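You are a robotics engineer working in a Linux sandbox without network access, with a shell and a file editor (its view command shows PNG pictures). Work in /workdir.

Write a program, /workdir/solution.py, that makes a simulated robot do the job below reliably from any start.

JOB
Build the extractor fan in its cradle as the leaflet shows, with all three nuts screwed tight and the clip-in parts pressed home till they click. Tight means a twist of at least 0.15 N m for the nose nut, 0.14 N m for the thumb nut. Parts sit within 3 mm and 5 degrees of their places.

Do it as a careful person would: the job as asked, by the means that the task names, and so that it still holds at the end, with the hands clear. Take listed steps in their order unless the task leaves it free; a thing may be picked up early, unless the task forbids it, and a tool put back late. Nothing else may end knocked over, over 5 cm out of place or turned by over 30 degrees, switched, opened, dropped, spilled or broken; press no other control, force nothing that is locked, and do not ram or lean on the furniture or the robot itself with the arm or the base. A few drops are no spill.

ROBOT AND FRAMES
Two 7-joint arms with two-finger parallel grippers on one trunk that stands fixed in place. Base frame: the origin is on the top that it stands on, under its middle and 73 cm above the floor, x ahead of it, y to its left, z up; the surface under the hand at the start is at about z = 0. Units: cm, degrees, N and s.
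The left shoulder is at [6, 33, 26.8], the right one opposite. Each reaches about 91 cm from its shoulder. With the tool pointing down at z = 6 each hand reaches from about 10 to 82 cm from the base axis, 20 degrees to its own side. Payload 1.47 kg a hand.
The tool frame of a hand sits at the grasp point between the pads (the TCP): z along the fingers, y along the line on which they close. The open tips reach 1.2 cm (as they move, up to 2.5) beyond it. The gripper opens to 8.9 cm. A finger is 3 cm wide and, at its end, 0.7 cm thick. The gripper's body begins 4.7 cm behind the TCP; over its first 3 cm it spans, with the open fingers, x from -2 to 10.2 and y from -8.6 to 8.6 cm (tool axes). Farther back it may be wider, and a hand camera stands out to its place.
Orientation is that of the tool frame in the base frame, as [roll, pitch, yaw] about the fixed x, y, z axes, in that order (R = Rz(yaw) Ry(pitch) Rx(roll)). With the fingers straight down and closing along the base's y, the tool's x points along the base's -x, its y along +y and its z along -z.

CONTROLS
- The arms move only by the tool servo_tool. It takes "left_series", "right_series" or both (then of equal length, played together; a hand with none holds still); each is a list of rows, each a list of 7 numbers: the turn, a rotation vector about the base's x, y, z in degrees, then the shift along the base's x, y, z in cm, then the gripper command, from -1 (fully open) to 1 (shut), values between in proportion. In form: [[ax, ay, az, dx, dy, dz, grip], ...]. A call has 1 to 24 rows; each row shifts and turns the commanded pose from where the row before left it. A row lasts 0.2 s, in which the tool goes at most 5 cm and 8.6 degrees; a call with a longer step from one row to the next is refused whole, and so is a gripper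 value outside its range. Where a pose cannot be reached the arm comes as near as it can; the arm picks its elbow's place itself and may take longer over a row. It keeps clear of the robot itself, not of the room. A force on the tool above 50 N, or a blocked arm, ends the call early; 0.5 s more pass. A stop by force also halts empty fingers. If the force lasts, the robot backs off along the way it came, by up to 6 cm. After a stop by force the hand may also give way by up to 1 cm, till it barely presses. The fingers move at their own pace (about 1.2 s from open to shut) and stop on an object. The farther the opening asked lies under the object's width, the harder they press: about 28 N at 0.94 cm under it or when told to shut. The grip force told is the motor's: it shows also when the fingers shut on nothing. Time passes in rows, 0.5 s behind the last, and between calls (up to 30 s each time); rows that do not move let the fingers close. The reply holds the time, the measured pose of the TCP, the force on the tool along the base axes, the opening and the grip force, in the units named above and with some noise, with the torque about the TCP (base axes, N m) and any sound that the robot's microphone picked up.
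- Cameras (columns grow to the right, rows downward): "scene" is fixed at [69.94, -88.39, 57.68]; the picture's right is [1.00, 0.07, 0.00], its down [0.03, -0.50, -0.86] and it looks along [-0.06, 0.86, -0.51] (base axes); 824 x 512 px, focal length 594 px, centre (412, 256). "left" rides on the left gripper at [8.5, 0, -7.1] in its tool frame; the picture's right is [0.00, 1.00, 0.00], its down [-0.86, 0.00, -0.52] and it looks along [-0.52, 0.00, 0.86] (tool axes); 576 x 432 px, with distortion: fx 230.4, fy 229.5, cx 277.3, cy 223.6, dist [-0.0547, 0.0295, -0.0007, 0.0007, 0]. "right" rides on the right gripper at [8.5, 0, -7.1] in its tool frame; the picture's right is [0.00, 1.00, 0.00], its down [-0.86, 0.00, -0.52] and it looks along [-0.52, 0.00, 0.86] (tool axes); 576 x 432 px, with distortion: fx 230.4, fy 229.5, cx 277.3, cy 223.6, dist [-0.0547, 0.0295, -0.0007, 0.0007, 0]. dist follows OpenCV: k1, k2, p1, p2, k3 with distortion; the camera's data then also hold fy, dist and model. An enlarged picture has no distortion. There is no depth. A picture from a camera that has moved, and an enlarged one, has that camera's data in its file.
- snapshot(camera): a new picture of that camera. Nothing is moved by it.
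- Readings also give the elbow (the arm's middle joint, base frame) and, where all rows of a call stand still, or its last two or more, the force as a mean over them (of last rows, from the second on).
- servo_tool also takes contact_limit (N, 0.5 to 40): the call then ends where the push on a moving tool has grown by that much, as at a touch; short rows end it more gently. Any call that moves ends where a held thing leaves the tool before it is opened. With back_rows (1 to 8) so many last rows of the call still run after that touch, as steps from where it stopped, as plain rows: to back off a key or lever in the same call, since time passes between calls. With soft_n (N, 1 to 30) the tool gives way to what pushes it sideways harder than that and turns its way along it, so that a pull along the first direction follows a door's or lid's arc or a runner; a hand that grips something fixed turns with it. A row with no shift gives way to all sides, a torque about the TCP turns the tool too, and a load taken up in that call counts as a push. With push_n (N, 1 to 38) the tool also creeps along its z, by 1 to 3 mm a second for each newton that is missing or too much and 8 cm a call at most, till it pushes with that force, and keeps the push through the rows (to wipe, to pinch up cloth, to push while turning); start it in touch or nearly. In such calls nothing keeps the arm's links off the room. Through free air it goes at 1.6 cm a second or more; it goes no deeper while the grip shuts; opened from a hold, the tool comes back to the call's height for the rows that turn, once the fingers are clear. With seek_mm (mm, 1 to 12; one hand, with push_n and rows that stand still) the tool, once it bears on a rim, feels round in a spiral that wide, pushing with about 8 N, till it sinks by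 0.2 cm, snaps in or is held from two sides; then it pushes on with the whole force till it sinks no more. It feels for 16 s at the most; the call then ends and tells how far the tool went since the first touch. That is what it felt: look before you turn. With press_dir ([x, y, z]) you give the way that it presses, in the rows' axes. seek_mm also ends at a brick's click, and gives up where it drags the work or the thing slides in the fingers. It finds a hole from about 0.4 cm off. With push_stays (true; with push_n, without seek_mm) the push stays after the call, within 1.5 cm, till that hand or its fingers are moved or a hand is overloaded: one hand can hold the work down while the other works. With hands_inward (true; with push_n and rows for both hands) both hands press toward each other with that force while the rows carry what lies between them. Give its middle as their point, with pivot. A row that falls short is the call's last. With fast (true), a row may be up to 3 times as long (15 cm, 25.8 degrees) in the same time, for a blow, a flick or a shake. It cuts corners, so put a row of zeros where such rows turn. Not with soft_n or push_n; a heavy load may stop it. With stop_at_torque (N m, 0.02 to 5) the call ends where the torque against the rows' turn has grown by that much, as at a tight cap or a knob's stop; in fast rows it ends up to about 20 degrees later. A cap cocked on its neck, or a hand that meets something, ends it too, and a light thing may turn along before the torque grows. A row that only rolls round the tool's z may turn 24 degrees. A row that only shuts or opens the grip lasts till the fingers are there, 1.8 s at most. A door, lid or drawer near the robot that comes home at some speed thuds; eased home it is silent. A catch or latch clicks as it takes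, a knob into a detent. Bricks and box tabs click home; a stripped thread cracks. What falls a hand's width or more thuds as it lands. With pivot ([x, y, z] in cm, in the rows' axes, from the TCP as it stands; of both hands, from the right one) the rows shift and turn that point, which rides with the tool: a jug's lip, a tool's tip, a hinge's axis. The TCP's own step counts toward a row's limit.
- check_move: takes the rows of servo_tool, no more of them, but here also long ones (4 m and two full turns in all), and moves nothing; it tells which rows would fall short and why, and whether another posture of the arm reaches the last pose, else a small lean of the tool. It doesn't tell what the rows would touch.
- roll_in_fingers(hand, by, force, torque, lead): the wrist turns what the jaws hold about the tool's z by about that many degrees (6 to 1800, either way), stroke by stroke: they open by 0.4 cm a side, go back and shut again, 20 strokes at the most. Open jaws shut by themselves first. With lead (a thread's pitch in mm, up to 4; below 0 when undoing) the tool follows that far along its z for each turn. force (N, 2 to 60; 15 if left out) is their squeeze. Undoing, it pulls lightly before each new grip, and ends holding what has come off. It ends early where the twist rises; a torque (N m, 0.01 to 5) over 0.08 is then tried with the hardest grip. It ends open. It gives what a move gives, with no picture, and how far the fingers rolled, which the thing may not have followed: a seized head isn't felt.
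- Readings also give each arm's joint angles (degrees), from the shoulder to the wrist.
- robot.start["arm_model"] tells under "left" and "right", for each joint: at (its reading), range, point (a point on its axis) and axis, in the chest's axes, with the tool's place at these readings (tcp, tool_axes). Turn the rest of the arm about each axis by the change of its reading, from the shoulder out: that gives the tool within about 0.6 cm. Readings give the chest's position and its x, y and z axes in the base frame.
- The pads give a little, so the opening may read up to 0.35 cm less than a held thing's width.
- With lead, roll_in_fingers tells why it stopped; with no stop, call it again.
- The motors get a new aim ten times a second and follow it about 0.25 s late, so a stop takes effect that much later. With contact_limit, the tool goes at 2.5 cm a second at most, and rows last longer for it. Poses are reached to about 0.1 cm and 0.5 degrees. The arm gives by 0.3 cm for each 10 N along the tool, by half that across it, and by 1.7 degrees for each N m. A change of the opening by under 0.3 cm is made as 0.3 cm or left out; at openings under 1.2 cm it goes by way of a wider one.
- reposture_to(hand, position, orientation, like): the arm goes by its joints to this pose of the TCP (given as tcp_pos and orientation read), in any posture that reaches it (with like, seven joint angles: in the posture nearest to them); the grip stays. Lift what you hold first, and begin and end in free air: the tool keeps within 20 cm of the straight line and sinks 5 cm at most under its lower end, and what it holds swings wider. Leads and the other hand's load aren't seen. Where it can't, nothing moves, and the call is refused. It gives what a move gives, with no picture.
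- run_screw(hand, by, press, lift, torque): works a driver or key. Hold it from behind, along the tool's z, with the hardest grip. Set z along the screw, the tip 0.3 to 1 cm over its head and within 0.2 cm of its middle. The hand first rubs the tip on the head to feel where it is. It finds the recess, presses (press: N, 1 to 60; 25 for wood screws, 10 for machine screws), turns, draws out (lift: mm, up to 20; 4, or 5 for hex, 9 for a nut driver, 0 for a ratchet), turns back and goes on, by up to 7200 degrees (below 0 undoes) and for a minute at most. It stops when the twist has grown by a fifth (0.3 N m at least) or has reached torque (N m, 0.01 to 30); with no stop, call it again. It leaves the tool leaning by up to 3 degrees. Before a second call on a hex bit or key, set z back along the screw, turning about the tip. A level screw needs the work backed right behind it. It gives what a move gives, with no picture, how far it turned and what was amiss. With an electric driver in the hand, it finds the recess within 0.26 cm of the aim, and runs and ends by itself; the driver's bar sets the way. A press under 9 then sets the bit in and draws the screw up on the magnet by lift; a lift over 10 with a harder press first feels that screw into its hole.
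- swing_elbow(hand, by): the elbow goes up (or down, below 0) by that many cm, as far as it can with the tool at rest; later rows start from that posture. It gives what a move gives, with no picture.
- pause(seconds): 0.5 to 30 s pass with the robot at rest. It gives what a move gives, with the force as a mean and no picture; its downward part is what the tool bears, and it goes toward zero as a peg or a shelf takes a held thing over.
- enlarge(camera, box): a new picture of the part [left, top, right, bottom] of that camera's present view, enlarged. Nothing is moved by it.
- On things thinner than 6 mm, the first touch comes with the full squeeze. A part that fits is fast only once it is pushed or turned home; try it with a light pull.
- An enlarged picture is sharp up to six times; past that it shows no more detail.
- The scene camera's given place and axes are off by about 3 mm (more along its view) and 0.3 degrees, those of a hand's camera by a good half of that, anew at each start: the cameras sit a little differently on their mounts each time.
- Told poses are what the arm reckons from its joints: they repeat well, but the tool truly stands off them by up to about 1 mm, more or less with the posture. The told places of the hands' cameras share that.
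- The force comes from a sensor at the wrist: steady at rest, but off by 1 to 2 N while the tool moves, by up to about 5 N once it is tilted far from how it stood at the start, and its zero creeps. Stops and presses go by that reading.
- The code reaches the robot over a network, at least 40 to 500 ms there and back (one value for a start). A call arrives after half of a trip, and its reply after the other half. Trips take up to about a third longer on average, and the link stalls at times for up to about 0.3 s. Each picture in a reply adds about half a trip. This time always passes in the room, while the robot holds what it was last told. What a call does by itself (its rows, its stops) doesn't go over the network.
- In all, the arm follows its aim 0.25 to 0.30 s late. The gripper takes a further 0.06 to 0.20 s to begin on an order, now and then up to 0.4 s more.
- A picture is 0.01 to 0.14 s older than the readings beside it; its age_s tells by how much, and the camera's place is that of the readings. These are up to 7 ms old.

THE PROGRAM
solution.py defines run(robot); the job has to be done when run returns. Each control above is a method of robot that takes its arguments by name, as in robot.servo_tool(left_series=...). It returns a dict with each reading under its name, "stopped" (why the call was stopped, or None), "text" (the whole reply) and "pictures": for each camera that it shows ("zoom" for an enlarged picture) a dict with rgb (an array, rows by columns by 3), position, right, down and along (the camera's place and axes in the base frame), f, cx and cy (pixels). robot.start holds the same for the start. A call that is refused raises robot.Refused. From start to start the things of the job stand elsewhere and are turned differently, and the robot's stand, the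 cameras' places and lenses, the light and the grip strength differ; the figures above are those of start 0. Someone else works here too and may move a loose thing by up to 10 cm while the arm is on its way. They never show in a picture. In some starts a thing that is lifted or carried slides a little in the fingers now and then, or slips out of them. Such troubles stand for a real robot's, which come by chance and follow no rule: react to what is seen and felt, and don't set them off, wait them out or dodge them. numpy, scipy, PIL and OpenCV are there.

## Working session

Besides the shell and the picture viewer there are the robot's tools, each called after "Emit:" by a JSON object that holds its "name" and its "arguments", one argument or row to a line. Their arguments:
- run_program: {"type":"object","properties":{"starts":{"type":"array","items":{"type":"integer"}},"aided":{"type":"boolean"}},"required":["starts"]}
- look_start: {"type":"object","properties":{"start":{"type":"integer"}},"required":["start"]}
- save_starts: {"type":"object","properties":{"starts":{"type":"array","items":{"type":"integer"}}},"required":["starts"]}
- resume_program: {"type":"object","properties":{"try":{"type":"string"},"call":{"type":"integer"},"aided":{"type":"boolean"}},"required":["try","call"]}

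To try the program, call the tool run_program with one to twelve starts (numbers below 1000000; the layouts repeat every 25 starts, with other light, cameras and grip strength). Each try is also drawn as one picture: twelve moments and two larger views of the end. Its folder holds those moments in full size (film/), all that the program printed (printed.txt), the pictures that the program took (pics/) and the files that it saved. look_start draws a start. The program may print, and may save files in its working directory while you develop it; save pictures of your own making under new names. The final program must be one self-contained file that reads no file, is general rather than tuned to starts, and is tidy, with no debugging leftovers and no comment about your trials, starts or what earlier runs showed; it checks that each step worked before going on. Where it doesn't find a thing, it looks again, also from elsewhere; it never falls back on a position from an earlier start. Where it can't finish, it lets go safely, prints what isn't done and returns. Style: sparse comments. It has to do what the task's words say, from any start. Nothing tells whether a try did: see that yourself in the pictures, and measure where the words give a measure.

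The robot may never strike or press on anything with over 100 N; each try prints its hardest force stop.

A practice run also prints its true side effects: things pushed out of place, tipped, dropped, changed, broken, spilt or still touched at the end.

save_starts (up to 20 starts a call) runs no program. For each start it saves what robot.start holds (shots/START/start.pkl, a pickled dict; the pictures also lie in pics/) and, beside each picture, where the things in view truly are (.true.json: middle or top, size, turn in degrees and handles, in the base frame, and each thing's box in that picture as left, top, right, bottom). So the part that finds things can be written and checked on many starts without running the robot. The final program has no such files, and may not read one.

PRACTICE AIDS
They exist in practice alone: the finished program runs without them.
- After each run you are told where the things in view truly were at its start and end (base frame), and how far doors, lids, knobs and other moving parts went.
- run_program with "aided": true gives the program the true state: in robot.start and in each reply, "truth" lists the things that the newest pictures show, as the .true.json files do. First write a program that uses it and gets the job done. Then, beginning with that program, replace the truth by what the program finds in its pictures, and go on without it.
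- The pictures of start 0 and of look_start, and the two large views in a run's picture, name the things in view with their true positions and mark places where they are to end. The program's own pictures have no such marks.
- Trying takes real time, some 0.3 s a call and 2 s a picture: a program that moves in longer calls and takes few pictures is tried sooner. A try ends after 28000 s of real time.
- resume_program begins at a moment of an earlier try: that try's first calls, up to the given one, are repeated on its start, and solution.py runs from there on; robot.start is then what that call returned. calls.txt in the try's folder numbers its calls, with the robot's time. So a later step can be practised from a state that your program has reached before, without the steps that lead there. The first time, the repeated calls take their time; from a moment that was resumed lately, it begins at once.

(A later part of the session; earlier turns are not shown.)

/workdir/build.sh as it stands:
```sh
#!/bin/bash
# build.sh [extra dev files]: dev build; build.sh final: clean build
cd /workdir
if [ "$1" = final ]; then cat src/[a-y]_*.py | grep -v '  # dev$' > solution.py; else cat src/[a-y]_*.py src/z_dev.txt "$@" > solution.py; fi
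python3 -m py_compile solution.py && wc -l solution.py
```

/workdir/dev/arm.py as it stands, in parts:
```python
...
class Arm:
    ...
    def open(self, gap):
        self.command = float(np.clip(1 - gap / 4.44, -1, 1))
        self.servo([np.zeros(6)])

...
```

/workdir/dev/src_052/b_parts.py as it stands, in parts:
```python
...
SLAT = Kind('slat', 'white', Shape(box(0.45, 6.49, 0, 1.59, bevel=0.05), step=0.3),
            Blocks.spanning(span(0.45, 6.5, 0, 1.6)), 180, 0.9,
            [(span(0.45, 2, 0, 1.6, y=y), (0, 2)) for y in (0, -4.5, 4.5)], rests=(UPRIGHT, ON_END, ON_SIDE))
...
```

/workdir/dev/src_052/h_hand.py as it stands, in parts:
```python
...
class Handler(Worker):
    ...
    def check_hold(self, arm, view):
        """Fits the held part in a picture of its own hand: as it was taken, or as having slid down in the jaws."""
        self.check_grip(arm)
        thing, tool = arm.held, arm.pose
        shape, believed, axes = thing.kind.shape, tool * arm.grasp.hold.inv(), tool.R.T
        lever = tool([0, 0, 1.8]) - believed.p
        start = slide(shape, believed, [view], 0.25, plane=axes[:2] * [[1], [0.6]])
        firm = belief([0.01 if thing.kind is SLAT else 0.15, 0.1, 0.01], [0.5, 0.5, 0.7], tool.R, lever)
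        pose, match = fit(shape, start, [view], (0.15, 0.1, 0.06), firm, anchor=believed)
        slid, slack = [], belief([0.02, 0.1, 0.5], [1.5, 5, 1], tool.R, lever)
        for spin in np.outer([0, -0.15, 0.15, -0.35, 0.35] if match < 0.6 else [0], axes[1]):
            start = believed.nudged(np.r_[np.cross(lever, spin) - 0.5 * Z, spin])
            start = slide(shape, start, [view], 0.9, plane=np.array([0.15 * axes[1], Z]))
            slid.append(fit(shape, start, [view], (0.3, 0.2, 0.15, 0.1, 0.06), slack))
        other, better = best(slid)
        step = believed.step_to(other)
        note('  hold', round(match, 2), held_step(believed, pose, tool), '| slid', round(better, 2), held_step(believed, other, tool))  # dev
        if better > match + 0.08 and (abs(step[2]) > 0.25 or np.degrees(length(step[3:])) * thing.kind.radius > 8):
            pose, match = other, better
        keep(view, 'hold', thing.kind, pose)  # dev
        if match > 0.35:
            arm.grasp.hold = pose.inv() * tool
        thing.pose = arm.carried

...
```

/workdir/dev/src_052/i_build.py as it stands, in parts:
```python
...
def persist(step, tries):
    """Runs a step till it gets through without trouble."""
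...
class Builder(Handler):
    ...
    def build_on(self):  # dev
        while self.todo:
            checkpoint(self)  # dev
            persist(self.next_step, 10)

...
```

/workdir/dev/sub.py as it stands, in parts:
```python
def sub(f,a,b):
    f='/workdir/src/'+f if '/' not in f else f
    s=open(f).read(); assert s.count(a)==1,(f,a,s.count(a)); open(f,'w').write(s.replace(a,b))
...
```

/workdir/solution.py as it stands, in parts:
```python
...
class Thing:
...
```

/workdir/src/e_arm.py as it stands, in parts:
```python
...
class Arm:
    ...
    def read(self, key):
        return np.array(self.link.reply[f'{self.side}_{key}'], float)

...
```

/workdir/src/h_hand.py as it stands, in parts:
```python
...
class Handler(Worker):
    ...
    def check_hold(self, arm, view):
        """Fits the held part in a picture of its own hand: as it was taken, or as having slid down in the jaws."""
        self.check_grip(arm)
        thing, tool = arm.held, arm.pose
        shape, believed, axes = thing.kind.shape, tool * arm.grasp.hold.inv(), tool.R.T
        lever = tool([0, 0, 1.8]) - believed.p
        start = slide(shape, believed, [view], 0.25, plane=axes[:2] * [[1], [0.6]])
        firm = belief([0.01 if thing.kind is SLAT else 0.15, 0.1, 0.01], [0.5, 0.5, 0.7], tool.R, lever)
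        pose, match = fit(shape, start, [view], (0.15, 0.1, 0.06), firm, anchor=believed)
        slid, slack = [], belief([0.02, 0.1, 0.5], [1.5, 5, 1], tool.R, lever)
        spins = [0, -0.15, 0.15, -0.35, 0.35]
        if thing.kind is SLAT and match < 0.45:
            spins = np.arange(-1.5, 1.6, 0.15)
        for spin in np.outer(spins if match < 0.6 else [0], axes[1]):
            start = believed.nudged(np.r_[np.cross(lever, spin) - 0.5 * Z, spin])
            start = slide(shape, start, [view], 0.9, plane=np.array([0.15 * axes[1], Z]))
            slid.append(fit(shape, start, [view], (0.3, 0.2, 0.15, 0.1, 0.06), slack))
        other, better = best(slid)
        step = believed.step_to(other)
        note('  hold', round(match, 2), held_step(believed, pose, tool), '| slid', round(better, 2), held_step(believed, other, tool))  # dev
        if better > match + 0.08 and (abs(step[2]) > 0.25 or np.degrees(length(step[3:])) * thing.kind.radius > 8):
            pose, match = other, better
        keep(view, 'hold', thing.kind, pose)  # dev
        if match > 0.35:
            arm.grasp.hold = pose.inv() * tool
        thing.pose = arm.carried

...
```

View /tmp/m1.png

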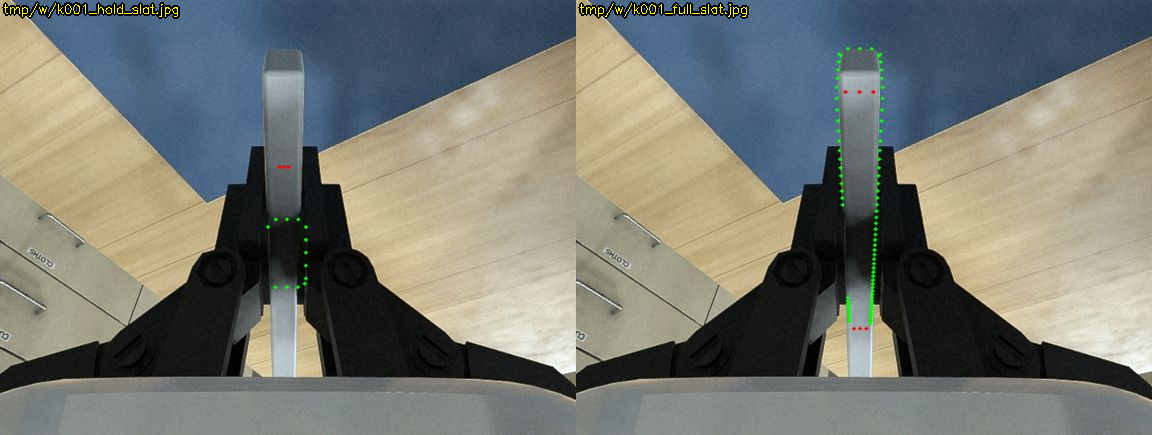

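```bash
cd /workdir && python3 - <<'E'
exec(open('/workdir/dev/sub.py').read())
sub('h_hand.py','''        spins = [0, -0.15, 0.15, -0.35, 0.35]
        if thing.kind is SLAT and match < 0.45:
            spins = np.arange(-1.5, 1.6, 0.15)
        for spin in np.outer(spins if match < 0.6 else [0], axes[1]):
''','''        for spin in np.outer([0, -0.15, 0.15, -0.35, 0.35] if match < 0.6 else [0], axes[1]):
''')
sub('i_build.py','persist(self.next_step, 10)','persist(self.next_step, 14)')
E
./build.sh; diff -r dev/src_052 src; python3 dev/t9.py > /tmp/t9_new.txt 2>&1 & (timeout 560 python3 dev/t35.py 2>&1 | tail -25); wait; grep -c . /tmp/t9_new.txt; grep -i "stuck\|error" /tmp/t9_new.txt; tail -12 /tmp/t9_new.txt
```

```text
2136 solution.py
diff -r dev/src_052/d_bench.py src/d_bench.py
7c7
<         self.kind, self.pose, self.last_seen = kind, None, None
---
>         self.kind, self.pose, self.last_seen, self.last_top = kind, None, None, None
31c31,32
<         self.last_seen = self.middle if self.pose else self.last_seen
---
>         if self.pose:
>             self.last_seen, self.last_top = self.middle, self.pose.R[:, 2] * self.top_known
32a34,40
> 
>     def found(self, pose, score):
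>         self.pose, self.score, self.top_known = pose, score, False
>         if self.kind is SLAT and self.last_seen is not None and length(self.middle - self.last_seen) < 1.5:
>             # A slat that has stayed where it was still lies the same way up.
>             along = pose.R[:, 2] @ self.last_top
>             self.pose, self.top_known = flipped(SLAT, pose) if along < -0.9 else pose, abs(along) > 0.9
diff -r dev/src_052/e_arm.py src/e_arm.py
39a40
> GIVE = np.array([0.015, 0.015, 0.03])  # cm for each newton, with the tool upright
79a81,82
>         if length(self.force) > 5:
>             self.shift(self.force * GIVE)
180,181c183,184
<         """Goes straight by the joints. Where that strays far from the tool's straight line, the robot would choose a
<         way of its own, blind to the room; such a move is made in legs."""
---
>         """Goes straight by the joints. Where that strays far from the tool's straight line or tips a load far, the
>         robot might choose a way of its own, blind to the room; such a move is made in legs."""
183c186,188
<         path = np.array([self.forward(k)[0].p for k in way])
---
>         poses = [self.forward(k)[0] for k in way]
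>         path = np.array([pose.p for pose in poses])
>         tipping = sum(angle(a.R[:, 2], b.R[:, 2]) for a, b in zip(poses, poses[1:])) if self.held else 0
185c190
<         if stray < 15 and dip < 3 or not splits:
---
>         if stray < 15 and dip < 3 and tipping < 55 or not splits:
194c199
<         return self.swing(self.forward(way[4])[0], way[4], splits - 1) and self.swing(pose, q, splits - 1)
---
>         return self.swing(poses[4], way[4], splits - 1) and self.swing(pose, q, splits - 1)
diff -r dev/src_052/g_plan.py src/g_plan.py
42c42
<     floors = (kind.body.corners @ ups.T).min(0) + 0.17
---
>     floors, backs = (kind.body.corners @ ups.T).min(0) + 0.17, (0, 0.3, 0.7) + (0.9,) * (kind is SLAT)
55c55
<             for shift, back in product((0, -0.5, 0.5, -1, 1, -1.5, 1.5, -1.9, 1.9), (0, 0.3, 0.7)):
---
>             for shift, back in product((0, -0.5, 0.5, -1, 1, -1.5, 1.5, -1.9, 1.9), backs):
diff -r dev/src_052/h_hand.py src/h_hand.py
31c31
<                     thing.pose, thing.score = pose, score
---
>                     thing.found(pose, score)
66a67,69
>         if not self.bench.credible(thing, pose, views):
>             pose, match = fit(thing.kind.shape, thing.pose, views, (0.2, 0.12, 0.08), belief(0.03, 0.5),
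>                               self.bench.around(thing, pose))
199c202
<         thing.pose = arm.carried
---
>         self.check_hold(arm, arm.look(arm.carried(thing.kind.body.corners), 2.0))
diff -r dev/src_052/i_build.py src/i_build.py
294c294
<             persist(self.next_step, 10)
---
>             persist(self.next_step, 14)
043_start38 [(1294, 1296)]
seated [55.2 -7.5  9.3] front frame 2 0.66 [55.39 -7.74  7.67] [-1.3  0.4 -0. ] [55.4 -7.7  9.9] 19s
seated [44.6 -7.5  8.9] wiring cover 2 0.87 [44.66 -7.42  7.31] [-0.9  2.2  0.5] [44.7 -7.4  9.1] 2s
seated [55.2 -7.5 11.6] slat 2 0.79 [55.3  -7.69 11.84] [   0.9    1.2 -179.8] [55.3 -7.7 12.6] 32s
seated [60.2 -7.6 11.6] slat 2 0.6 [60.87 -8.32 12.54] [   2.2   32.1 -179.4] [60.4 -8.3 13.2] 31s
seated [57.7 -7.5 11.6] slat 2 0.81 [57.73 -8.17 11.92] [  1.4   1.6 179.8] [57.7 -8.1 12.7] 2s
seated [52.7 -7.5 11.6] slat 2 0.83 [52.85 -7.68 11.69] [   0.5    0.4 -180. ] [52.8 -7.7 12.5] 2s
044_start61 [(857, 859), (902, 904)]
seated [55.2 -7.5  9.2] front frame 2 0.73 [55.23 -7.61  7.17] [-0.6  0.2  0.1] [55.2 -7.6  9.4] 12s
seated [44.6 -7.6  8.9] wiring cover 2 0.77 [45.05 -7.68  7.93] [ 0.2 -1.   0.2] [45.  -7.7  9.7] 21s
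12
start13: impel r14 l0 | nose  l0 l0 | timer r0 r55 r0 | capac r15SKEW r35 r0 | termi r0 l35 l0 | thumb l0 r0 | slat l9 l35 l35 l0 | slat l35 r35 l0
start14: nose  r0 l0 | timer r0 r55 r0 | thumb l0 r0
start15: timer r17 r55 r0 | capac r0* l35 l0 | termi r0 r35 r0 | thumb l0 r0
start16: nose  l0 l0 | timer r0 r55 r0 | capac r0 r35 r0 | thumb l0 r0
start17: termi r0 r35 r0 | thumb l0 r0
start18: motor l0 l35 l0 | nose  r0 l0 | timer r0 r55 r0 | thumb l0 r0 | slat l35 r35 l0
start19: impel r16 l0 | timer r14 l55 l0 | capac r0 r35 r0 | termi r0 r35 r0 | thumb l0 r0 | slat l0* | slat l35 l35 l0
start20: nose  l5 l0 | timer r0 r55 l0 | capac r0 r35 r0 | termi r5* l35 l0 | thumb l0 r0 | pilot r0 r10 r0 r0 | slat l0 l0 | slat l35 r35 l0
start21: nose  l0 l0 | timer r0 r55 r0 | capac r0 r35 r0 | termi r0* | thumb l0 r0 | pilot r0* | slat l5 l0 | slat l35 r35 r0
start22: motor l0 l0 | nose  r22 l0 | timer r[pilot lens]0 r0 r55 r0 (8s) | capac r0 r35 l0 | thumb l0 r0 | slat l0* | slat l35 l35 l0
start23: timer r0 r55 r0 | capac r0 l35 l0 | termi r0 r35 l0 | thumb l0 r0 | pilot r10 r0
start24: nose  l11 l0 | timer r0 r55 r0 | capac r0 r35 r0 | termi r0 r35 r0 | thumb l0 r0 | slat l10 l0 | slat l35 l35 l0
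```

```bash
cd /workdir && echo '{}' > dev/cfg.json && ./build.sh final && awk 'length>120' solution.py | wc -l; grep -n -i "# dev\|note(\|keep(\|pickle\|open(\|checkpoint\|sys\.\|truth" solution.py; python3 -m pyflakes solution.py 2>&1 | head; sed -n 1,32p solution.py; tail -62 solution.py; cp solution.py dev/final_053.py
```

```text
2037 solution.py
0
python3.13: No module named pyflakes
"""Builds the extractor fan with two arms, from pictures of the hand cameras and by touch. Units: cm, degrees, N."""
from contextlib import suppress
from functools import lru_cache
from itertools import chain, islice, product

import cv2
import numpy as np
from numpy.lib.stride_tricks import sliding_window_view
from scipy.linalg import block_diag
from scipy.spatial.transform import Rotation

X, Y, Z = EYE = np.eye(3)
DOWN = np.diag([-1.0, 1.0, -1.0])
CORNERS = np.array(list(product((-1, 1), repeat=3)), float)


# ---------------------------------------------------------------- geometry

def turn(axis, degrees):
    return Rotation.from_rotvec(np.radians(degrees) * np.asarray(axis, float)).as_matrix()


def turn_between(a, b):
    """Rotation vector, in radians, that takes orientation a to b."""
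    return Rotation.from_matrix(b @ a.T).as_rotvec()


def length(v):
    return np.linalg.norm(v, axis=-1)


def unit(v):
                self.planner.failed = []
                thing.forget()
                raise Trouble(f'no hand gets at the {seat.kind.name}')
            part, arm, grasp, place = move
            if place is not None:
                self.shift_part(*move)
                continue
            turned = self.planner.seatings(arm, thing, seat, grasp)[0]
            if self.pick(arm, thing, grasp):
                return self.fasten(arm, seat, turned)
        raise Trouble(f'the {seat.kind.name} cannot be brought to its seat')

    def empty_hands(self):
        for arm in self.arms:
            if arm.held:
                arm.set_gap(0)
                if arm.holds:
                    self.put_down_anyhow(arm)
                else:
                    self.let_go(arm, 0.6).forget()

    def next_step(self):
        self.empty_hands()
        self.find_missing()
        if self.todo[0].kind is COVER:
            self.clear_surroundings()
        self.mount(self.todo[0])
        self.todo.pop(0)

    def build(self):
        persist(self.find_station, 3)
        self.planner = Planner(self.bench, self.arms)
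        persist(self.survey, 3)
        while self.todo:
            persist(self.next_step, 14)

    def clear_surroundings(self):
        """Moves aside what the fan would shield from the hands once it is taller."""
        for thing in self.bench.things:
            if thing.loose and thing.pose and thing.kind not in (COVER, FRAME) and self.planner.hemmed_in(thing):
                if move := self.planner.aside(thing, self.planner.taken):
                    self.shift_part(*move)

    def finish(self):
        for _ in range(3 if self.bench.mat.pose else 0):
            try:
                self.empty_hands()
                for arm in self.arms:
                    self.park(arm)
                return
            except Trouble as trouble:
                print(f'While letting go: {trouble}.')


def run(robot):
    builder = Builder(robot)
    try:
        builder.build()
    except Trouble as trouble:
        print(f'Stopped: {trouble}. Not fitted:', ', '.join(seat.kind.name for seat in builder.todo))
    finally:
        builder.finish()
```

Emit:
{"name": "run_program", "arguments": {
  "starts": [102,103,104,105,106,107,108,109,110,111,112,113]
}}

```text
start 102: the program ran to its end; ended at 1764 s after 1063 calls; force stops 1, the hardest at 50 N; side effects: none; picture: runs/053_start102/film.png
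truly, at the start (base frame, cm): fan motor middle [72.3, 33.0, 4.1], turned 101.0 degrees; impeller middle [44.2, 9.7, 2.6], turned -160.0 degrees; front frame middle [49.5, -27.9, 3.4], turned -101.0 degrees; motor hood middle [54.8, 16.0, 2.2], turned 90.0 degrees; nose nut middle [53.4, 7.5, 2.2], turned -166.0 degrees; terminal block middle [70.1, -42.8, 1.6], turned 179.0 degrees; capacitor middle [57.9, -42.6, 2.1], turned -119.0 degrees; timer module middle [38.0, -43.7, 1.8], turned -99.0 degrees; wiring cover middle [67.6, -27.8, 3.0], turned -82.0 degrees; pilot lens middle [46.1, -41.2, 2.0], turned 58.0 degrees; thumb nut middle [63.4, 14.7, 2.1], turned -13.0 degrees; thumb nut middle [56.7, 21.3, 2.1], turned 84.0 degrees; grille slat middle [62.3, 27.5, 2.0], turned 90.0 degrees; grille slat middle [58.8, 30.7, 1.7], turned -94.0 degrees; grille slat middle [53.3, 27.5, 2.0], turned 90.0 degrees; grille slat middle [48.8, 27.5, 2.0], turned 90.0 degrees
truly, at the end (base frame, cm): fan motor middle [55.3, -7.5, 5.6], turned 0.0 degrees; impeller middle [55.2, -7.4, 6.9], turned 120.0 degrees; front frame middle [55.3, -7.4, 9.3], turned -90.0 degrees; motor hood middle [55.3, -7.5, 4.3], turned -90.0 degrees; nose nut middle [55.3, -7.5, 9.2], turned 156.0 degrees; terminal block middle [44.7, -12.1, 8.4], turned -90.0 degrees; capacitor middle [44.6, -7.5, 8.6], turned 75.0 degrees; wiring cover middle [44.7, -7.5, 8.9], turned -90.0 degrees; pilot lens middle [44.7, -7.5, 11.0], turned 170.0 degrees; thumb nut middle [62.3, -14.4, 12.4], turned 4.0 degrees; thumb nut middle [48.3, -0.6, 12.4], turned 42.0 degrees; grille slat middle [52.8, -7.4, 11.6], turned -90.0 degrees; grille slat middle [50.3, -7.4, 11.6], turned -90.0 degrees; grille slat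 middle [55.3, -7.4, 11.6], turned -90.0 degrees; grille slat middle [57.8, -7.4, 11.6], turned -90.0 degrees; grille slat middle [60.3, -7.4, 11.6], turned -90.0 degrees

start 103: the program ran to its end; ended at 1582 s after 986 calls; force stops 0; side effects: none; picture: runs/053_start103/film.png
truly, at the start (base frame, cm): fan motor middle [68.5, 18.8, 4.9], turned -8.0 degrees; impeller middle [41.9, 14.1, 2.6], turned -16.0 degrees; front frame middle [47.6, -26.8, 3.4], turned 88.0 degrees; motor hood middle [54.8, 16.0, 2.2], turned 90.0 degrees; nose nut middle [68.7, 26.5, 2.2], turned -161.0 degrees; terminal block middle [42.5, -44.0, 2.0], turned 153.0 degrees; capacitor middle [35.2, -37.4, 0.9], turned 170.0 degrees; timer module middle [29.2, -34.8, 0.6], turned -113.0 degrees; wiring cover middle [62.3, -29.5, 3.0], turned 90.0 degrees; pilot lens middle [68.8, -31.3, 2.0], turned 142.0 degrees; thumb nut middle [63.3, 12.0, 2.1], turned 90.0 degrees; thumb nut middle [63.3, 17.2, 2.1], turned 90.0 degrees; grille slat middle [62.3, 27.5, 2.0], turned 90.0 degrees; grille slat middle [57.8, 27.5, 2.0], turned 90.0 degrees; grille slat middle [53.3, 27.5, 2.0], turned 90.0 degrees; grille slat middle [48.8, 27.5, 2.0], turned 90.0 degrees
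truly, at the end (base frame, cm): fan motor middle [55.3, -7.5, 5.6], turned -91.0 degrees; impeller middle [55.3, -7.5, 6.9], turned -87.0 degrees; front frame middle [55.4, -7.6, 9.3], turned -90.0 degrees; motor hood middle [55.3, -7.6, 4.3], turned -2.0 degrees; nose nut middle [55.3, -7.5, 9.2], turned 153.0 degrees; capacitor middle [44.7, -7.5, 8.6], turned -123.0 degrees; wiring cover middle [44.7, -7.5, 8.9], turned 90.0 degrees; pilot lens middle [44.7, -7.5, 11.0], turned 173.0 degrees; thumb nut middle [62.3, -14.5, 12.4], turned 110.0 degrees; thumb nut middle [48.3, -0.6, 12.4], turned 46.0 degrees; grille slat middle [50.4, -7.6, 11.6], turned -90.0 degrees; grille slat middle [52.9, -7.6, 11.6], turned -90.0 degrees; grille slat middle [55.4, -7.6, 11.6], turned -90.0 degrees; grille slat middle [57.9, -7.6, 11.6], turned -90.0 degrees; grille slat middle [60.4, -7.6, 11.6], turned -90.0 degrees; small yellow t-shirt middle [24.3, -47.9, 2.8], its own corners (two of the hem, then the upper outer ends) [[30.6, -49.7, 0.2], [27.7, -41.0, 0.2], [24.7, -38.3, 0.1], [28.7, -56.1, 0.1]], the middle of its top edge [14.3, -45.8, 0.2], 20% lying open

start 104: the program ran to its end; ended at 1440 s after 937 calls; force stops 0; side effects: none; picture: runs/053_start104/film.png
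truly, at the start (base frame, cm): fan motor middle [49.8, 8.0, 4.9], turned 90.0 degrees; impeller middle [38.3, 13.5, 2.6], turned -8.0 degrees; front frame middle [42.3, -29.5, 3.4], turned 90.0 degrees; motor hood middle [48.5, 14.8, 2.2], turned -127.0 degrees; nose nut middle [62.5, 15.2, 2.2], turned -121.0 degrees; terminal block middle [39.1, -41.9, 2.0], turned 58.0 degrees; capacitor middle [62.3, -32.5, 2.1], turned 34.0 degrees; timer module middle [49.5, -43.4, 1.8], turned 41.0 degrees; wiring cover middle [57.3, -29.5, 3.0], turned 90.0 degrees; pilot lens middle [54.7, -43.5, 2.0], turned 89.0 degrees; thumb nut middle [58.3, 12.0, 2.1], turned 90.0 degrees; thumb nut middle [57.6, 16.6, 2.1], turned 113.0 degrees; grille slat middle [57.3, 27.5, 2.0], turned 90.0 degrees; grille slat middle [52.8, 27.5, 2.0], turned 90.0 degrees; grille slat middle [48.3, 27.5, 2.0], turned 90.0 degrees; grille slat middle [43.8, 27.5, 2.0], turned 90.0 degrees
truly, at the end (base frame, cm): fan motor middle [50.3, -7.5, 5.6], turned -89.0 degrees; impeller middle [50.4, -7.5, 6.9], turned -33.0 degrees; front frame middle [50.4, -7.5, 9.3], turned -90.0 degrees; motor hood middle [50.3, -7.5, 4.3], turned 90.0 degrees; nose nut middle [50.3, -7.5, 9.2], turned -161.0 degrees; capacitor middle [39.8, -7.5, 8.6], turned 129.0 degrees; timer module middle [39.7, -3.1, 8.6], turned -90.0 degrees; wiring cover middle [39.7, -7.5, 8.9], turned 90.0 degrees; pilot lens middle [39.7, -7.5, 11.0], turned 120.0 degrees; thumb nut middle [57.4, -14.4, 12.4], turned 51.0 degrees; thumb nut middle [43.3, -0.6, 12.4], turned 72.0 degrees; grille slat middle [45.4, -7.5, 11.6], turned -90.0 degrees; grille slat middle [47.9, -7.5, 11.6], turned -90.0 degrees; grille slat middle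 [50.4, -7.5, 11.6], turned -90.0 degrees; grille slat middle [52.9, -7.4, 11.6], turned -90.0 degrees; grille slat middle [55.4, -7.4, 11.6], turned -90.0 degrees

start 105: the program ran to its end; ended at 1673 s after 1130 calls; force stops 0; side effects: none; picture: runs/053_start105/film.png
truly, at the start (base frame, cm): fan motor middle [72.2, 9.6, 4.0], turned -66.0 degrees; impeller middle [42.0, 11.5, 2.6], turned -73.0 degrees; front frame middle [47.3, -29.5, 3.4], turned 90.0 degrees; motor hood middle [54.8, 16.0, 2.2], turned 90.0 degrees; nose nut middle [69.1, 25.9, 2.2], turned -15.0 degrees; terminal block middle [39.3, -44.0, 2.0], turned 66.0 degrees; capacitor middle [67.4, -27.6, 2.1], turned 62.0 degrees; timer module middle [65.2, -44.0, 1.8], turned -42.0 degrees; wiring cover middle [62.3, -29.5, 3.0], turned 90.0 degrees; pilot lens middle [48.8, -40.3, 2.0], turned -4.0 degrees; thumb nut middle [63.3, 12.0, 2.1], turned 90.0 degrees; thumb nut middle [59.8, 17.1, 2.1], turned 7.0 degrees; grille slat middle [62.3, 27.5, 2.0], turned 90.0 degrees; grille slat middle [58.7, 31.3, 1.7], turned -88.0 degrees; grille slat middle [53.3, 27.5, 2.0], turned 90.0 degrees; grille slat middle [48.8, 27.5, 2.0], turned 90.0 degrees
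truly, at the end (base frame, cm): fan motor middle [55.3, -7.6, 5.6], turned -179.0 degrees; impeller middle [55.3, -7.6, 6.9], turned -136.0 degrees; front frame middle [55.3, -7.6, 9.3], turned -90.0 degrees; motor hood middle [55.3, -7.6, 4.3], turned -90.0 degrees; nose nut middle [55.3, -7.6, 9.2], turned -64.0 degrees; capacitor middle [44.7, -7.6, 8.6], turned 111.0 degrees; timer module middle [44.7, -3.2, 8.6], turned -90.0 degrees; wiring cover middle [44.7, -7.6, 8.9], turned 90.0 degrees; pilot lens middle [44.7, -7.6, 11.0], turned 25.0 degrees; thumb nut middle [62.3, -14.5, 12.4], turned 116.0 degrees; thumb nut middle [48.3, -0.7, 12.4], turned -36.0 degrees; grille slat middle [52.8, -7.5, 11.6], turned -90.0 degrees; grille slat middle [50.3, -7.5, 11.6], turned 90.0 degrees; grille slat middle [55.3, -7.6, 11.6], turned -90.0 degrees; grille slat middle [57.8, -7.6, 11.6], turned -90.0 degrees; grille slat middle [60.3, -7.6, 11.6], turned -90.0 degrees

start 106: the program ran to its end; ended at 1561 s after 1006 calls; force stops 0; side effects: none; picture: runs/053_start106/film.png
truly, at the start (base frame, cm): fan motor middle [72.4, -3.5, 4.1], turned 107.0 degrees; impeller middle [43.3, 8.1, 2.6], turned 9.0 degrees; front frame middle [47.3, -29.5, 3.4], turned 90.0 degrees; motor hood middle [55.8, 16.5, 2.2], turned -76.0 degrees; nose nut middle [68.1, 25.8, 2.2], turned 153.0 degrees; terminal block middle [33.5, -34.7, 0.8], turned -170.0 degrees; capacitor middle [64.6, -43.7, 2.1], turned -37.0 degrees; timer module middle [69.1, -30.2, 1.8], turned 88.0 degrees; wiring cover middle [64.2, -31.8, 3.0], turned 93.0 degrees; pilot lens middle [54.5, -43.4, 2.0], turned -136.0 degrees; thumb nut middle [63.3, 12.0, 2.1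], turned 90.0 degrees; thumb nut middle [63.3, 17.2, 2.1], turned 90.0 degrees; grille slat middle [62.3, 27.5, 2.0], turned 90.0 degrees; grille slat middle [57.8, 27.5, 2.0], turned 90.0 degrees; grille slat middle [53.3, 27.5, 2.0], turned 90.0 degrees; grille slat middle [48.8, 27.5, 2.0], turned 90.0 degrees
truly, at the end (base frame, cm): fan motor middle [55.2, -7.5, 5.6], turned 1.0 degrees; impeller middle [55.2, -7.5, 6.9], turned -33.0 degrees; front frame middle [55.2, -7.5, 9.3], turned -90.0 degrees; motor hood middle [55.2, -7.5, 4.3], turned 179.0 degrees; nose nut middle [55.2, -7.5, 9.2], turned 105.0 degrees; terminal block middle [44.6, -12.1, 8.4], turned -90.0 degrees; capacitor middle [44.6, -7.5, 8.6], turned 69.0 degrees; timer module middle [44.6, -3.1, 8.6], turned -90.0 degrees; wiring cover middle [44.6, -7.5, 8.9], turned 90.0 degrees; pilot lens middle [44.6, -7.5, 11.0], turned -106.0 degrees; thumb nut middle [48.3, -0.6, 12.4], turned 48.0 degrees; thumb nut middle [62.2, -14.4, 12.4], turned 111.0 degrees; grille slat middle [50.2, -7.5, 11.6], turned -90.0 degrees; grille slat middle [52.7, -7.5, 11.6], turned -90.0 degrees; grille slat middle [55.2, -7.5, 11.6], turned -90.0 degrees; grille slat middle [57.7, -7.5, 11.6], turned -90.0 degrees

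start 107: the program ran to its end; ended at 1413 s after 940 calls; force stops 0; side effects: none; picture: runs/053_start107/film.png
truly, at the start (base frame, cm): fan motor middle [54.8, 8.0, 4.9], turned 90.0 degrees; impeller middle [35.3, 22.4, 2.1], turned -22.0 degrees; front frame middle [47.3, -29.5, 3.4], turned 90.0 degrees; motor hood middle [54.8, 16.0, 2.2], turned 90.0 degrees; nose nut middle [68.7, 11.5, 2.2], turned 172.0 degrees; terminal block middle [38.8, -44.3, 2.0], turned 89.0 degrees; capacitor middle [52.0, -40.7, 2.1], turned 130.0 degrees; timer module middle [68.7, -19.3, 1.8], turned -176.0 degrees; wiring cover middle [60.8, -27.5, 3.0], turned 92.0 degrees; pilot lens middle [67.9, -28.2, 2.0], turned 58.0 degrees; thumb nut middle [47.3, 13.2, 2.1], turned -69.0 degrees; thumb nut middle [63.3, 17.2, 2.1], turned 90.0 degrees; grille slat middle [62.3, 27.5, 2.0], turned 90.0 degrees; grille slat middle [57.8, 27.5, 2.0], turned 90.0 degrees; grille slat middle [53.3, 27.5, 2.0], turned 90.0 degrees; grille slat middle [48.8, 27.5, 2.0], turned 90.0 degrees
truly, at the end (base frame, cm): fan motor middle [55.2, -7.5, 5.6], turned -90.0 degrees; impeller middle [55.3, -7.5, 6.9], turned -87.0 degrees; front frame middle [55.2, -7.6, 9.3], turned -90.0 degrees; motor hood middle [55.3, -7.5, 4.3], turned -90.0 degrees; nose nut middle [55.2, -7.5, 9.2], turned 131.0 degrees; timer module middle [44.7, -3.1, 8.6], turned -91.0 degrees; wiring cover middle [44.7, -7.5, 8.9], turned 90.0 degrees; pilot lens middle [44.7, -7.5, 11.0], turned 88.0 degrees; thumb nut middle [48.3, -0.6, 12.4], turned -114.0 degrees; thumb nut middle [62.2, -14.4, 12.4], turned 109.0 degrees; grille slat middle [50.2, -7.6, 11.6], turned -90.0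 degrees; grille slat middle [52.7, -7.6, 11.6], turned -90.0 degrees; grille slat middle [55.2, -7.6, 11.6], turned -90.0 degrees; grille slat middle [57.7, -7.6, 11.6], turned -90.0 degrees; grille slat middle [60.2, -7.6, 11.6], turned -91.0 degrees; small yellow t-shirt middle [24.3, -47.9, 2.8], its own corners (two of the hem, then the upper outer ends) [[30.6, -49.7, 0.2], [27.7, -41.0, 0.2], [24.7, -38.3, 0.1], [28.7, -56.1, 0.1]], the middle of its top edge [14.3, -45.8, 0.2], 20% lying open

start 108: the program ran to its end; ended at 1618 s after 986 calls; force stops 0; side effects: none; picture: runs/053_start108/film.png
truly, at the start (base frame, cm): fan motor middle [68.1, 20.5, 4.9], turned -175.0 degrees; impeller middle [36.3, 26.9, 2.4], turned 92.0 degrees; front frame middle [47.3, -29.5, 3.4], turned 90.0 degrees; motor hood middle [52.3, 15.9, 2.2], turned -1.0 degrees; nose nut middle [65.2, 7.1, 2.2], turned 45.0 degrees; terminal block middle [61.1, -43.8, 2.0], turned 154.0 degrees; capacitor middle [68.1, -35.4, 2.1], turned 137.0 degrees; timer module middle [67.7, -27.3, 1.8], turned 1.0 degrees; wiring cover middle [62.3, -29.5, 3.0], turned 90.0 degrees; pilot lens middle [68.3, -14.9, 2.0], turned 91.0 degrees; thumb nut middle [44.9, 12.1, 2.1], turned 118.0 degrees; thumb nut middle [59.5, 15.2, 2.1], turned -166.0 degrees; grille slat middle [62.3, 27.5, 2.0], turned 90.0 degrees; grille slat middle [57.8, 27.5, 2.0], turned 90.0 degrees; grille slat middle [53.3, 27.5, 2.0], turned 90.0 degrees; grille slat middle [48.8, 27.5, 2.0], turned 90.0 degrees
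truly, at the end (base frame, cm): fan motor middle [55.3, -7.4, 5.6], turned 91.0 degrees; impeller middle [55.2, -7.5, 6.9], turned 18.0 degrees; front frame middle [55.4, -7.5, 9.3], turned -90.0 degrees; motor hood middle [55.3, -7.5, 4.3], turned -90.0 degrees; nose nut middle [55.3, -7.4, 9.2], turned 4.0 degrees; terminal block middle [44.7, -12.0, 8.4], turned -90.0 degrees; capacitor middle [44.7, -7.4, 8.6], turned 51.0 degrees; timer module middle [44.7, -3.0, 8.6], turned 89.0 degrees; wiring cover middle [44.7, -7.4, 8.9], turned 90.0 degrees; pilot lens middle [44.7, -7.4, 11.0], turned 120.0 degrees; thumb nut middle [48.3, -0.5, 12.4], turned 79.0 degrees; thumb nut middle [62.3, -14.4, 12.4], turned -145.0 degrees; grille slat middle [50.4, -7.5, 11.6], turned -90.0 degrees; grille slat middle [52.9, -7.5, 11.6], turned -90.0 degrees; grille slat middle [55.4, -7.5, 11.6], turned -90.0 degrees; grille slat middle [57.9, -7.5, 11.6], turned -90.0 degrees

start 109: the program ran to its end; ended at 1471 s after 981 calls; force stops 1, the hardest at 50 N; side effects: none; picture: runs/053_start109/film.png
truly, at the start (base frame, cm): fan motor middle [71.6, -0.4, 4.3], turned 49.0 degrees; impeller middle [43.8, 11.5, 2.6], turned 90.0 degrees; front frame middle [47.3, -29.5, 3.4], turned 90.0 degrees; motor hood middle [58.2, 13.0, 2.2], turned 84.0 degrees; nose nut middle [60.1, 6.5, 2.2], turned -66.0 degrees; terminal block middle [52.6, -40.2, 2.0], turned -150.0 degrees; capacitor middle [47.3, -40.4, 2.1], turned 81.0 degrees; timer module middle [44.3, -41.0, 1.8], turned 85.0 degrees; wiring cover middle [66.8, -30.1, 3.0], turned 84.0 degrees; pilot lens middle [58.6, -33.7, 2.0], turned -133.0 degrees; thumb nut middle [63.3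, 12.0, 2.1], turned 90.0 degrees; thumb nut middle [52.8, 14.4, 2.1], turned -101.0 degrees; grille slat middle [62.3, 27.5, 2.0], turned 90.0 degrees; grille slat middle [57.8, 27.5, 2.0], turned 90.0 degrees; grille slat middle [53.3, 27.5, 2.0], turned 90.0 degrees; grille slat middle [48.8, 27.5, 2.0], turned 90.0 degrees
truly, at the end (base frame, cm): fan motor middle [55.2, -7.4, 5.6], turned 91.0 degrees; impeller middle [55.2, -7.5, 6.9], turned -43.0 degrees; front frame middle [55.2, -7.5, 9.3], turned -90.0 degrees; motor hood middle [55.3, -7.5, 4.3], turned -90.0 degrees; nose nut middle [55.2, -7.4, 9.2], turned -169.0 degrees; wiring cover middle [44.7, -7.5, 8.9], turned -90.0 degrees; pilot lens middle [44.7, -7.5, 11.0], turned -104.0 degrees; thumb nut middle [62.3, -14.4, 12.4], turned 107.0 degrees; thumb nut middle [48.3, -0.6, 12.4], turned -142.0 degrees; grille slat middle [50.2, -7.4, 11.6], turned -90.0 degrees; grille slat middle [52.7, -7.5, 11.6], turned -90.0 degrees; grille slat middle [55.2, -7.5, 11.6], turned -90.0 degrees; grille slat middle [57.7, -7.5, 11.6], turned -91.0 degrees; grille slat middle [60.2, -7.5, 11.6], turned -90.0 degrees; small yellow t-shirt middle [24.3, -47.9, 2.8], its own corners (two of the hem, then the upper outer ends) [[30.6, -49.7, 0.2], [27.7, -41.0, 0.2], [24.7, -38.3, 0.1], [28.7, -56.1, 0.1]], the middle of its top edge [14.3, -45.8, 0.2], 20% lying open

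start 110: the program ran to its end; ended at 1696 s after 975 calls; force stops 0; side effects: none; picture: runs/053_start110/film.png
truly, at the start (base frame, cm): fan motor middle [62.8, 7.2, 4.9], turned -154.0 degrees; impeller middle [30.4, 25.9, 2.2], turned -31.0 degrees; front frame middle [42.9, -30.2, 3.4], turned 0.0 degrees; motor hood middle [44.8, 8.3, 2.2], turned 134.0 degrees; nose nut middle [62.0, 15.9, 2.2], turned -87.0 degrees; terminal block middle [47.8, -44.9, 2.0], turned 107.0 degrees; capacitor middle [41.0, -46.8, 2.1], turned -60.0 degrees; timer module middle [35.5, -45.6, 1.8], turned -69.0 degrees; wiring cover middle [61.2, -37.3, 3.0], turned -88.0 degrees; pilot lens middle [51.5, -44.6, 2.0], turned 88.0 degrees; thumb nut middle [39.3, 11.6, 2.1], turned 178.0 degrees; thumb nut middle [52.5, 7.9, 2.1], turned -87.0 degrees; grille slat middle [57.3, 22.5, 2.0], turned 90.0 degrees; grille slat middle [52.8, 22.5, 2.0], turned 90.0 degrees; grille slat middle [48.3, 22.5, 2.0], turned 90.0 degrees; grille slat middle [43.8, 22.5, 2.0], turned 90.0 degrees
truly, at the end (base frame, cm): fan motor middle [50.3, -12.5, 5.6], turned 1.0 degrees; impeller middle [50.3, -12.5, 6.9], turned -115.0 degrees; front frame middle [50.3, -12.6, 9.3], turned 90.0 degrees; motor hood middle [50.3, -12.5, 4.3], turned 0.0 degrees; nose nut middle [50.3, -12.5, 9.2], turned -173.0 degrees; terminal block middle [39.7, -17.1, 8.4], turned -90.0 degrees; wiring cover middle [39.7, -12.5, 8.9], turned -90.0 degrees; pilot lens middle [39.7, -12.5, 11.0], turned 118.0 degrees; thumb nut middle [43.3, -5.6, 12.4], turned 106.0 degrees; thumb nut middle [57.3, -19.4, 12.4], turned -95.0 degrees; grille slat middle [45.3, -12.6, 11.6],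 turned -90.0 degrees; grille slat middle [47.8, -12.6, 11.6], turned -90.0 degrees; grille slat middle [50.3, -12.6, 11.6], turned -90.0 degrees; grille slat middle [52.8, -12.6, 11.6], turned -90.0 degrees; grille slat middle [55.3, -12.6, 11.6], turned -90.0 degrees; small yellow t-shirt middle [19.3, -52.9, 2.8], its own corners (two of the hem, then the upper outer ends) [[25.6, -54.7, 0.2], [22.7, -46.0, 0.2], [19.7, -43.3, 0.1], [23.7, -61.1, 0.1]], the middle of its top edge [9.3, -50.8, 0.2], 20% lying open

start 111: the program ran to its end; ended at 2058 s after 1270 calls; force stops 0; side effects: none; picture: runs/053_start111/film.png
truly, at the start (base frame, cm): fan motor middle [72.3, 21.9, 4.1], turned -14.0 degrees; impeller middle [43.8, 11.5, 2.6], turned 90.0 degrees; front frame middle [47.3, -29.5, 3.4], turned 90.0 degrees; motor hood middle [57.8, 16.5, 2.2], turned -141.0 degrees; nose nut middle [70.5, 0.3, 1.6], turned -33.0 degrees; terminal block middle [39.0, -44.5, 2.0], turned 142.0 degrees; capacitor middle [34.1, -34.3, 0.9], turned -3.0 degrees; timer module middle [70.0, -39.7, 1.5], turned -128.0 degrees; wiring cover middle [68.3, -25.9, 3.0], turned -65.0 degrees; pilot lens middle [59.0, -42.6, 2.0], turned 119.0 degrees; thumb nut middle [63.3, 12.0, 2.1], turned 90.0 degrees; thumb nut middle [63.3, 17.2, 2.1], turned 90.0 degrees; grille slat middle [62.3, 27.5, 2.0], turned 90.0 degrees; grille slat middle [57.8, 27.5, 2.0], turned 90.0 degrees; grille slat middle [53.5, 30.5, 1.7], turned 90.0 degrees; grille slat middle [48.8, 27.5, 2.0], turned 90.0 degrees
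truly, at the end (base frame, cm): fan motor middle [55.3, -7.5, 5.6], turned -179.0 degrees; impeller middle [55.2, -7.6, 6.9], turned 17.0 degrees; front frame middle [55.2, -7.6, 9.3], turned -90.0 degrees; motor hood middle [55.2, -7.5, 4.3], turned 90.0 degrees; nose nut middle [55.3, -7.5, 9.2], turned -73.0 degrees; capacitor middle [44.6, -7.5, 8.6], turned 71.0 degrees; timer module middle [44.6, -3.1, 8.6], turned -90.0 degrees; wiring cover middle [44.6, -7.5, 8.9], turned -90.0 degrees; pilot lens middle [44.6, -7.5, 11.0], turned -128.0 degrees; thumb nut middle [48.2, -0.6, 12.4], turned 49.0 degrees; thumb nut middle [62.2, -14.4, 12.4], turned 110.0 degrees; grille slat middle [52.7, -7.6, 11.6], turned -90.0 degrees; grille slat middle [55.2, -7.6, 11.6], turned -90.0 degrees; grille slat middle [50.2, -7.6, 11.6], turned 90.0 degrees; grille slat middle [57.7, -7.6, 11.6], turned -90.0 degrees; grille slat middle [60.2, -7.6, 11.6], turned -90.0 degrees

start 112: the program ran to its end; ended at 1377 s after 893 calls; force stops 0; side effects: none; picture: runs/053_start112/film.png
truly, at the start (base frame, cm): fan motor middle [54.8, 8.0, 4.9], turned 90.0 degrees; impeller middle [41.0, 12.6, 2.6], turned 0.0 degrees; front frame middle [47.3, -29.5, 3.4], turned 90.0 degrees; motor hood middle [52.8, 15.5, 2.2], turned 88.0 degrees; nose nut middle [60.4, 5.9, 2.2], turned -169.0 degrees; terminal block middle [38.9, -43.1, 2.0], turned 17.0 degrees; capacitor middle [59.8, -42.1, 2.1], turned 166.0 degrees; timer module middle [35.4, -34.2, 1.2], turned -24.0 degrees; wiring cover middle [62.3, -29.5, 3.0], turned 90.0 degrees; pilot lens middle [67.7, -31.2, 2.0], turned -36.0 degrees; thumb nut middle [59.9, 13.0, 2.1], turned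 10.0 degrees; thumb nut middle [63.3, 17.2, 2.1], turned 90.0 degrees; grille slat middle [62.3, 27.5, 2.0], turned 90.0 degrees; grille slat middle [57.8, 27.5, 2.0], turned 90.0 degrees; grille slat middle [53.3, 27.5, 2.0], turned 90.0 degrees; grille slat middle [48.8, 27.5, 2.0], turned 90.0 degrees
truly, at the end (base frame, cm): fan motor middle [55.2, -7.6, 5.6], turned 1.0 degrees; impeller middle [55.2, -7.6, 6.9], turned -33.0 degrees; front frame middle [55.2, -7.7, 9.3], turned -90.0 degrees; motor hood middle [55.2, -7.6, 4.3], turned -90.0 degrees; nose nut middle [55.2, -7.6, 9.2], turned 63.0 degrees; capacitor middle [44.6, -7.6, 8.6], turned 130.0 degrees; wiring cover middle [44.6, -7.6, 8.9], turned 90.0 degrees; pilot lens middle [44.6, -7.6, 11.0], turned -6.0 degrees; thumb nut middle [48.3, -0.7, 12.4], turned -29.0 degrees; thumb nut middle [62.2, -14.5, 12.4], turned 110.0 degrees; grille slat middle [50.2, -7.7, 11.6], turned -90.0 degrees; grille slat middle [52.7, -7.7, 11.6], turned -90.0 degrees; grille slat middle [55.2, -7.7, 11.6], turned -90.0 degrees; grille slat middle [57.7, -7.7, 11.6], turned -90.0 degrees; grille slat middle [60.2, -7.6, 11.6], turned -90.0 degrees; small yellow t-shirt middle [24.3, -47.9, 2.8], its own corners (two of the hem, then the upper outer ends) [[30.6, -49.7, 0.2], [27.7, -41.0, 0.2], [24.7, -38.3, 0.1], [28.7, -56.1, 0.1]], the middle of its top edge [14.3, -45.8, 0.2], 20% lying open

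start 113: the program ran to its end; ended at 2455 s after 1306 calls; force stops 0; side effects: none; picture: runs/053_start113/film.png
truly, at the start (base frame, cm): fan motor middle [68.7, 14.7, 4.9], turned -43.0 degrees; impeller middle [36.3, 19.7, 2.4], turned -177.0 degrees; front frame middle [47.3, -29.5, 3.4], turned 90.0 degrees; motor hood middle [53.4, 11.9, 2.2], turned -30.0 degrees; nose nut middle [70.4, 8.4, 1.6], turned -86.0 degrees; terminal block middle [40.0, -16.9, 2.0], turned 111.0 degrees; capacitor middle [58.0, -18.3, 2.1], turned 141.0 degrees; timer module middle [63.1, -40.5, 1.8], turned -149.0 degrees; wiring cover middle [66.6, -29.0, 3.0], turned 68.0 degrees; pilot lens middle [68.0, -41.2, 2.0], turned 139.0 degrees; thumb nut middle [46.1, 17.5, 2.1], turned 36.0 degrees; thumb nut middle [56.6, 20.9, 2.1], turned -3.0 degrees; grille slat middle [63.7, 26.1, 1.7], turned 80.0 degrees; grille slat middle [59.0, 30.5, 1.7], turned -81.0 degrees; grille slat middle [53.3, 27.5, 2.0], turned 90.0 degrees; grille slat middle [48.8, 27.5, 2.0], turned 90.0 degrees
truly, at the end (base frame, cm): fan motor middle [55.3, -7.5, 5.6], turned 1.0 degrees; impeller middle [55.3, -7.5, 6.9], turned 121.0 degrees; front frame middle [55.3, -7.5, 9.3], turned -91.0 degrees; motor hood middle [55.3, -7.5, 4.3], turned 180.0 degrees; nose nut middle [55.3, -7.5, 9.2], turned -134.0 degrees; terminal block middle [44.7, -12.1, 8.4], turned -90.0 degrees; timer module middle [44.7, -3.1, 8.6], turned -90.0 degrees; wiring cover middle [44.7, -7.5, 8.9], turned -90.0 degrees; pilot lens middle [44.7, -7.5, 11.0], turned 170.0 degrees; thumb nut middle [48.3, -0.6, 12.4], turned -6.0 degrees; thumb nut middle [62.3, -14.4, 12.4], turned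 16.0 degrees; grille slat middle [50.3, -7.5, 11.6], turned -90.0 degrees; grille slat middle [52.8, -7.5, 11.6], turned -91.0 degrees; grille slat middle [55.3, -7.5, 11.6], turned -91.0 degrees; grille slat middle [57.8, -7.5, 11.6], turned -91.0 degrees; grille slat middle [60.3, -7.6, 11.6], turned -90.0 degrees
```

```bash
cd /workdir && cmp solution.py dev/final_053.py && echo same; for d in runs/053_start*; do echo "== $d: $(wc -c < $d/printed.txt) bytes; calls $(wc -l < $d/calls.txt)"; cat $d/printed.txt | head -5; done; ls runs/053_start111; head -20 runs/053_start111/calls.txt
```

```text
same
== runs/053_start102: 0 bytes; calls 1062
== runs/053_start103: 0 bytes; calls 986
== runs/053_start104: 0 bytes; calls 937
== runs/053_start105: 0 bytes; calls 1128
== runs/053_start106: 0 bytes; calls 1006
== runs/053_start107: 0 bytes; calls 940
== runs/053_start108: 0 bytes; calls 986
== runs/053_start109: 0 bytes; calls 981
== runs/053_start110: 0 bytes; calls 973
== runs/053_start111: 0 bytes; calls 1269
== runs/053_start112: 0 bytes; calls 892
== runs/053_start113: 0 bytes; calls 1304
calls.txt
film
film.png
pics
printed.txt
solution.py
1 5.5 s reposture_to
2 7.6 s reposture_to
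3 7.8 s enlarge
4 10.1 s reposture_to
5 10.3 s enlarge
6 12.5 s reposture_to
7 12.7 s enlarge
8 15.5 s reposture_to
9 15.7 s enlarge
10 21.0 s reposture_to
11 23.9 s reposture_to
12 24.1 s enlarge
13 27.1 s reposture_to
14 27.3 s enlarge
15 29.4 s reposture_to
16 29.6 s enlarge
17 32.5 s reposture_to
18 32.7 s enlarge
19 36.0 s reposture_to
20 36.2 s enlarge
```

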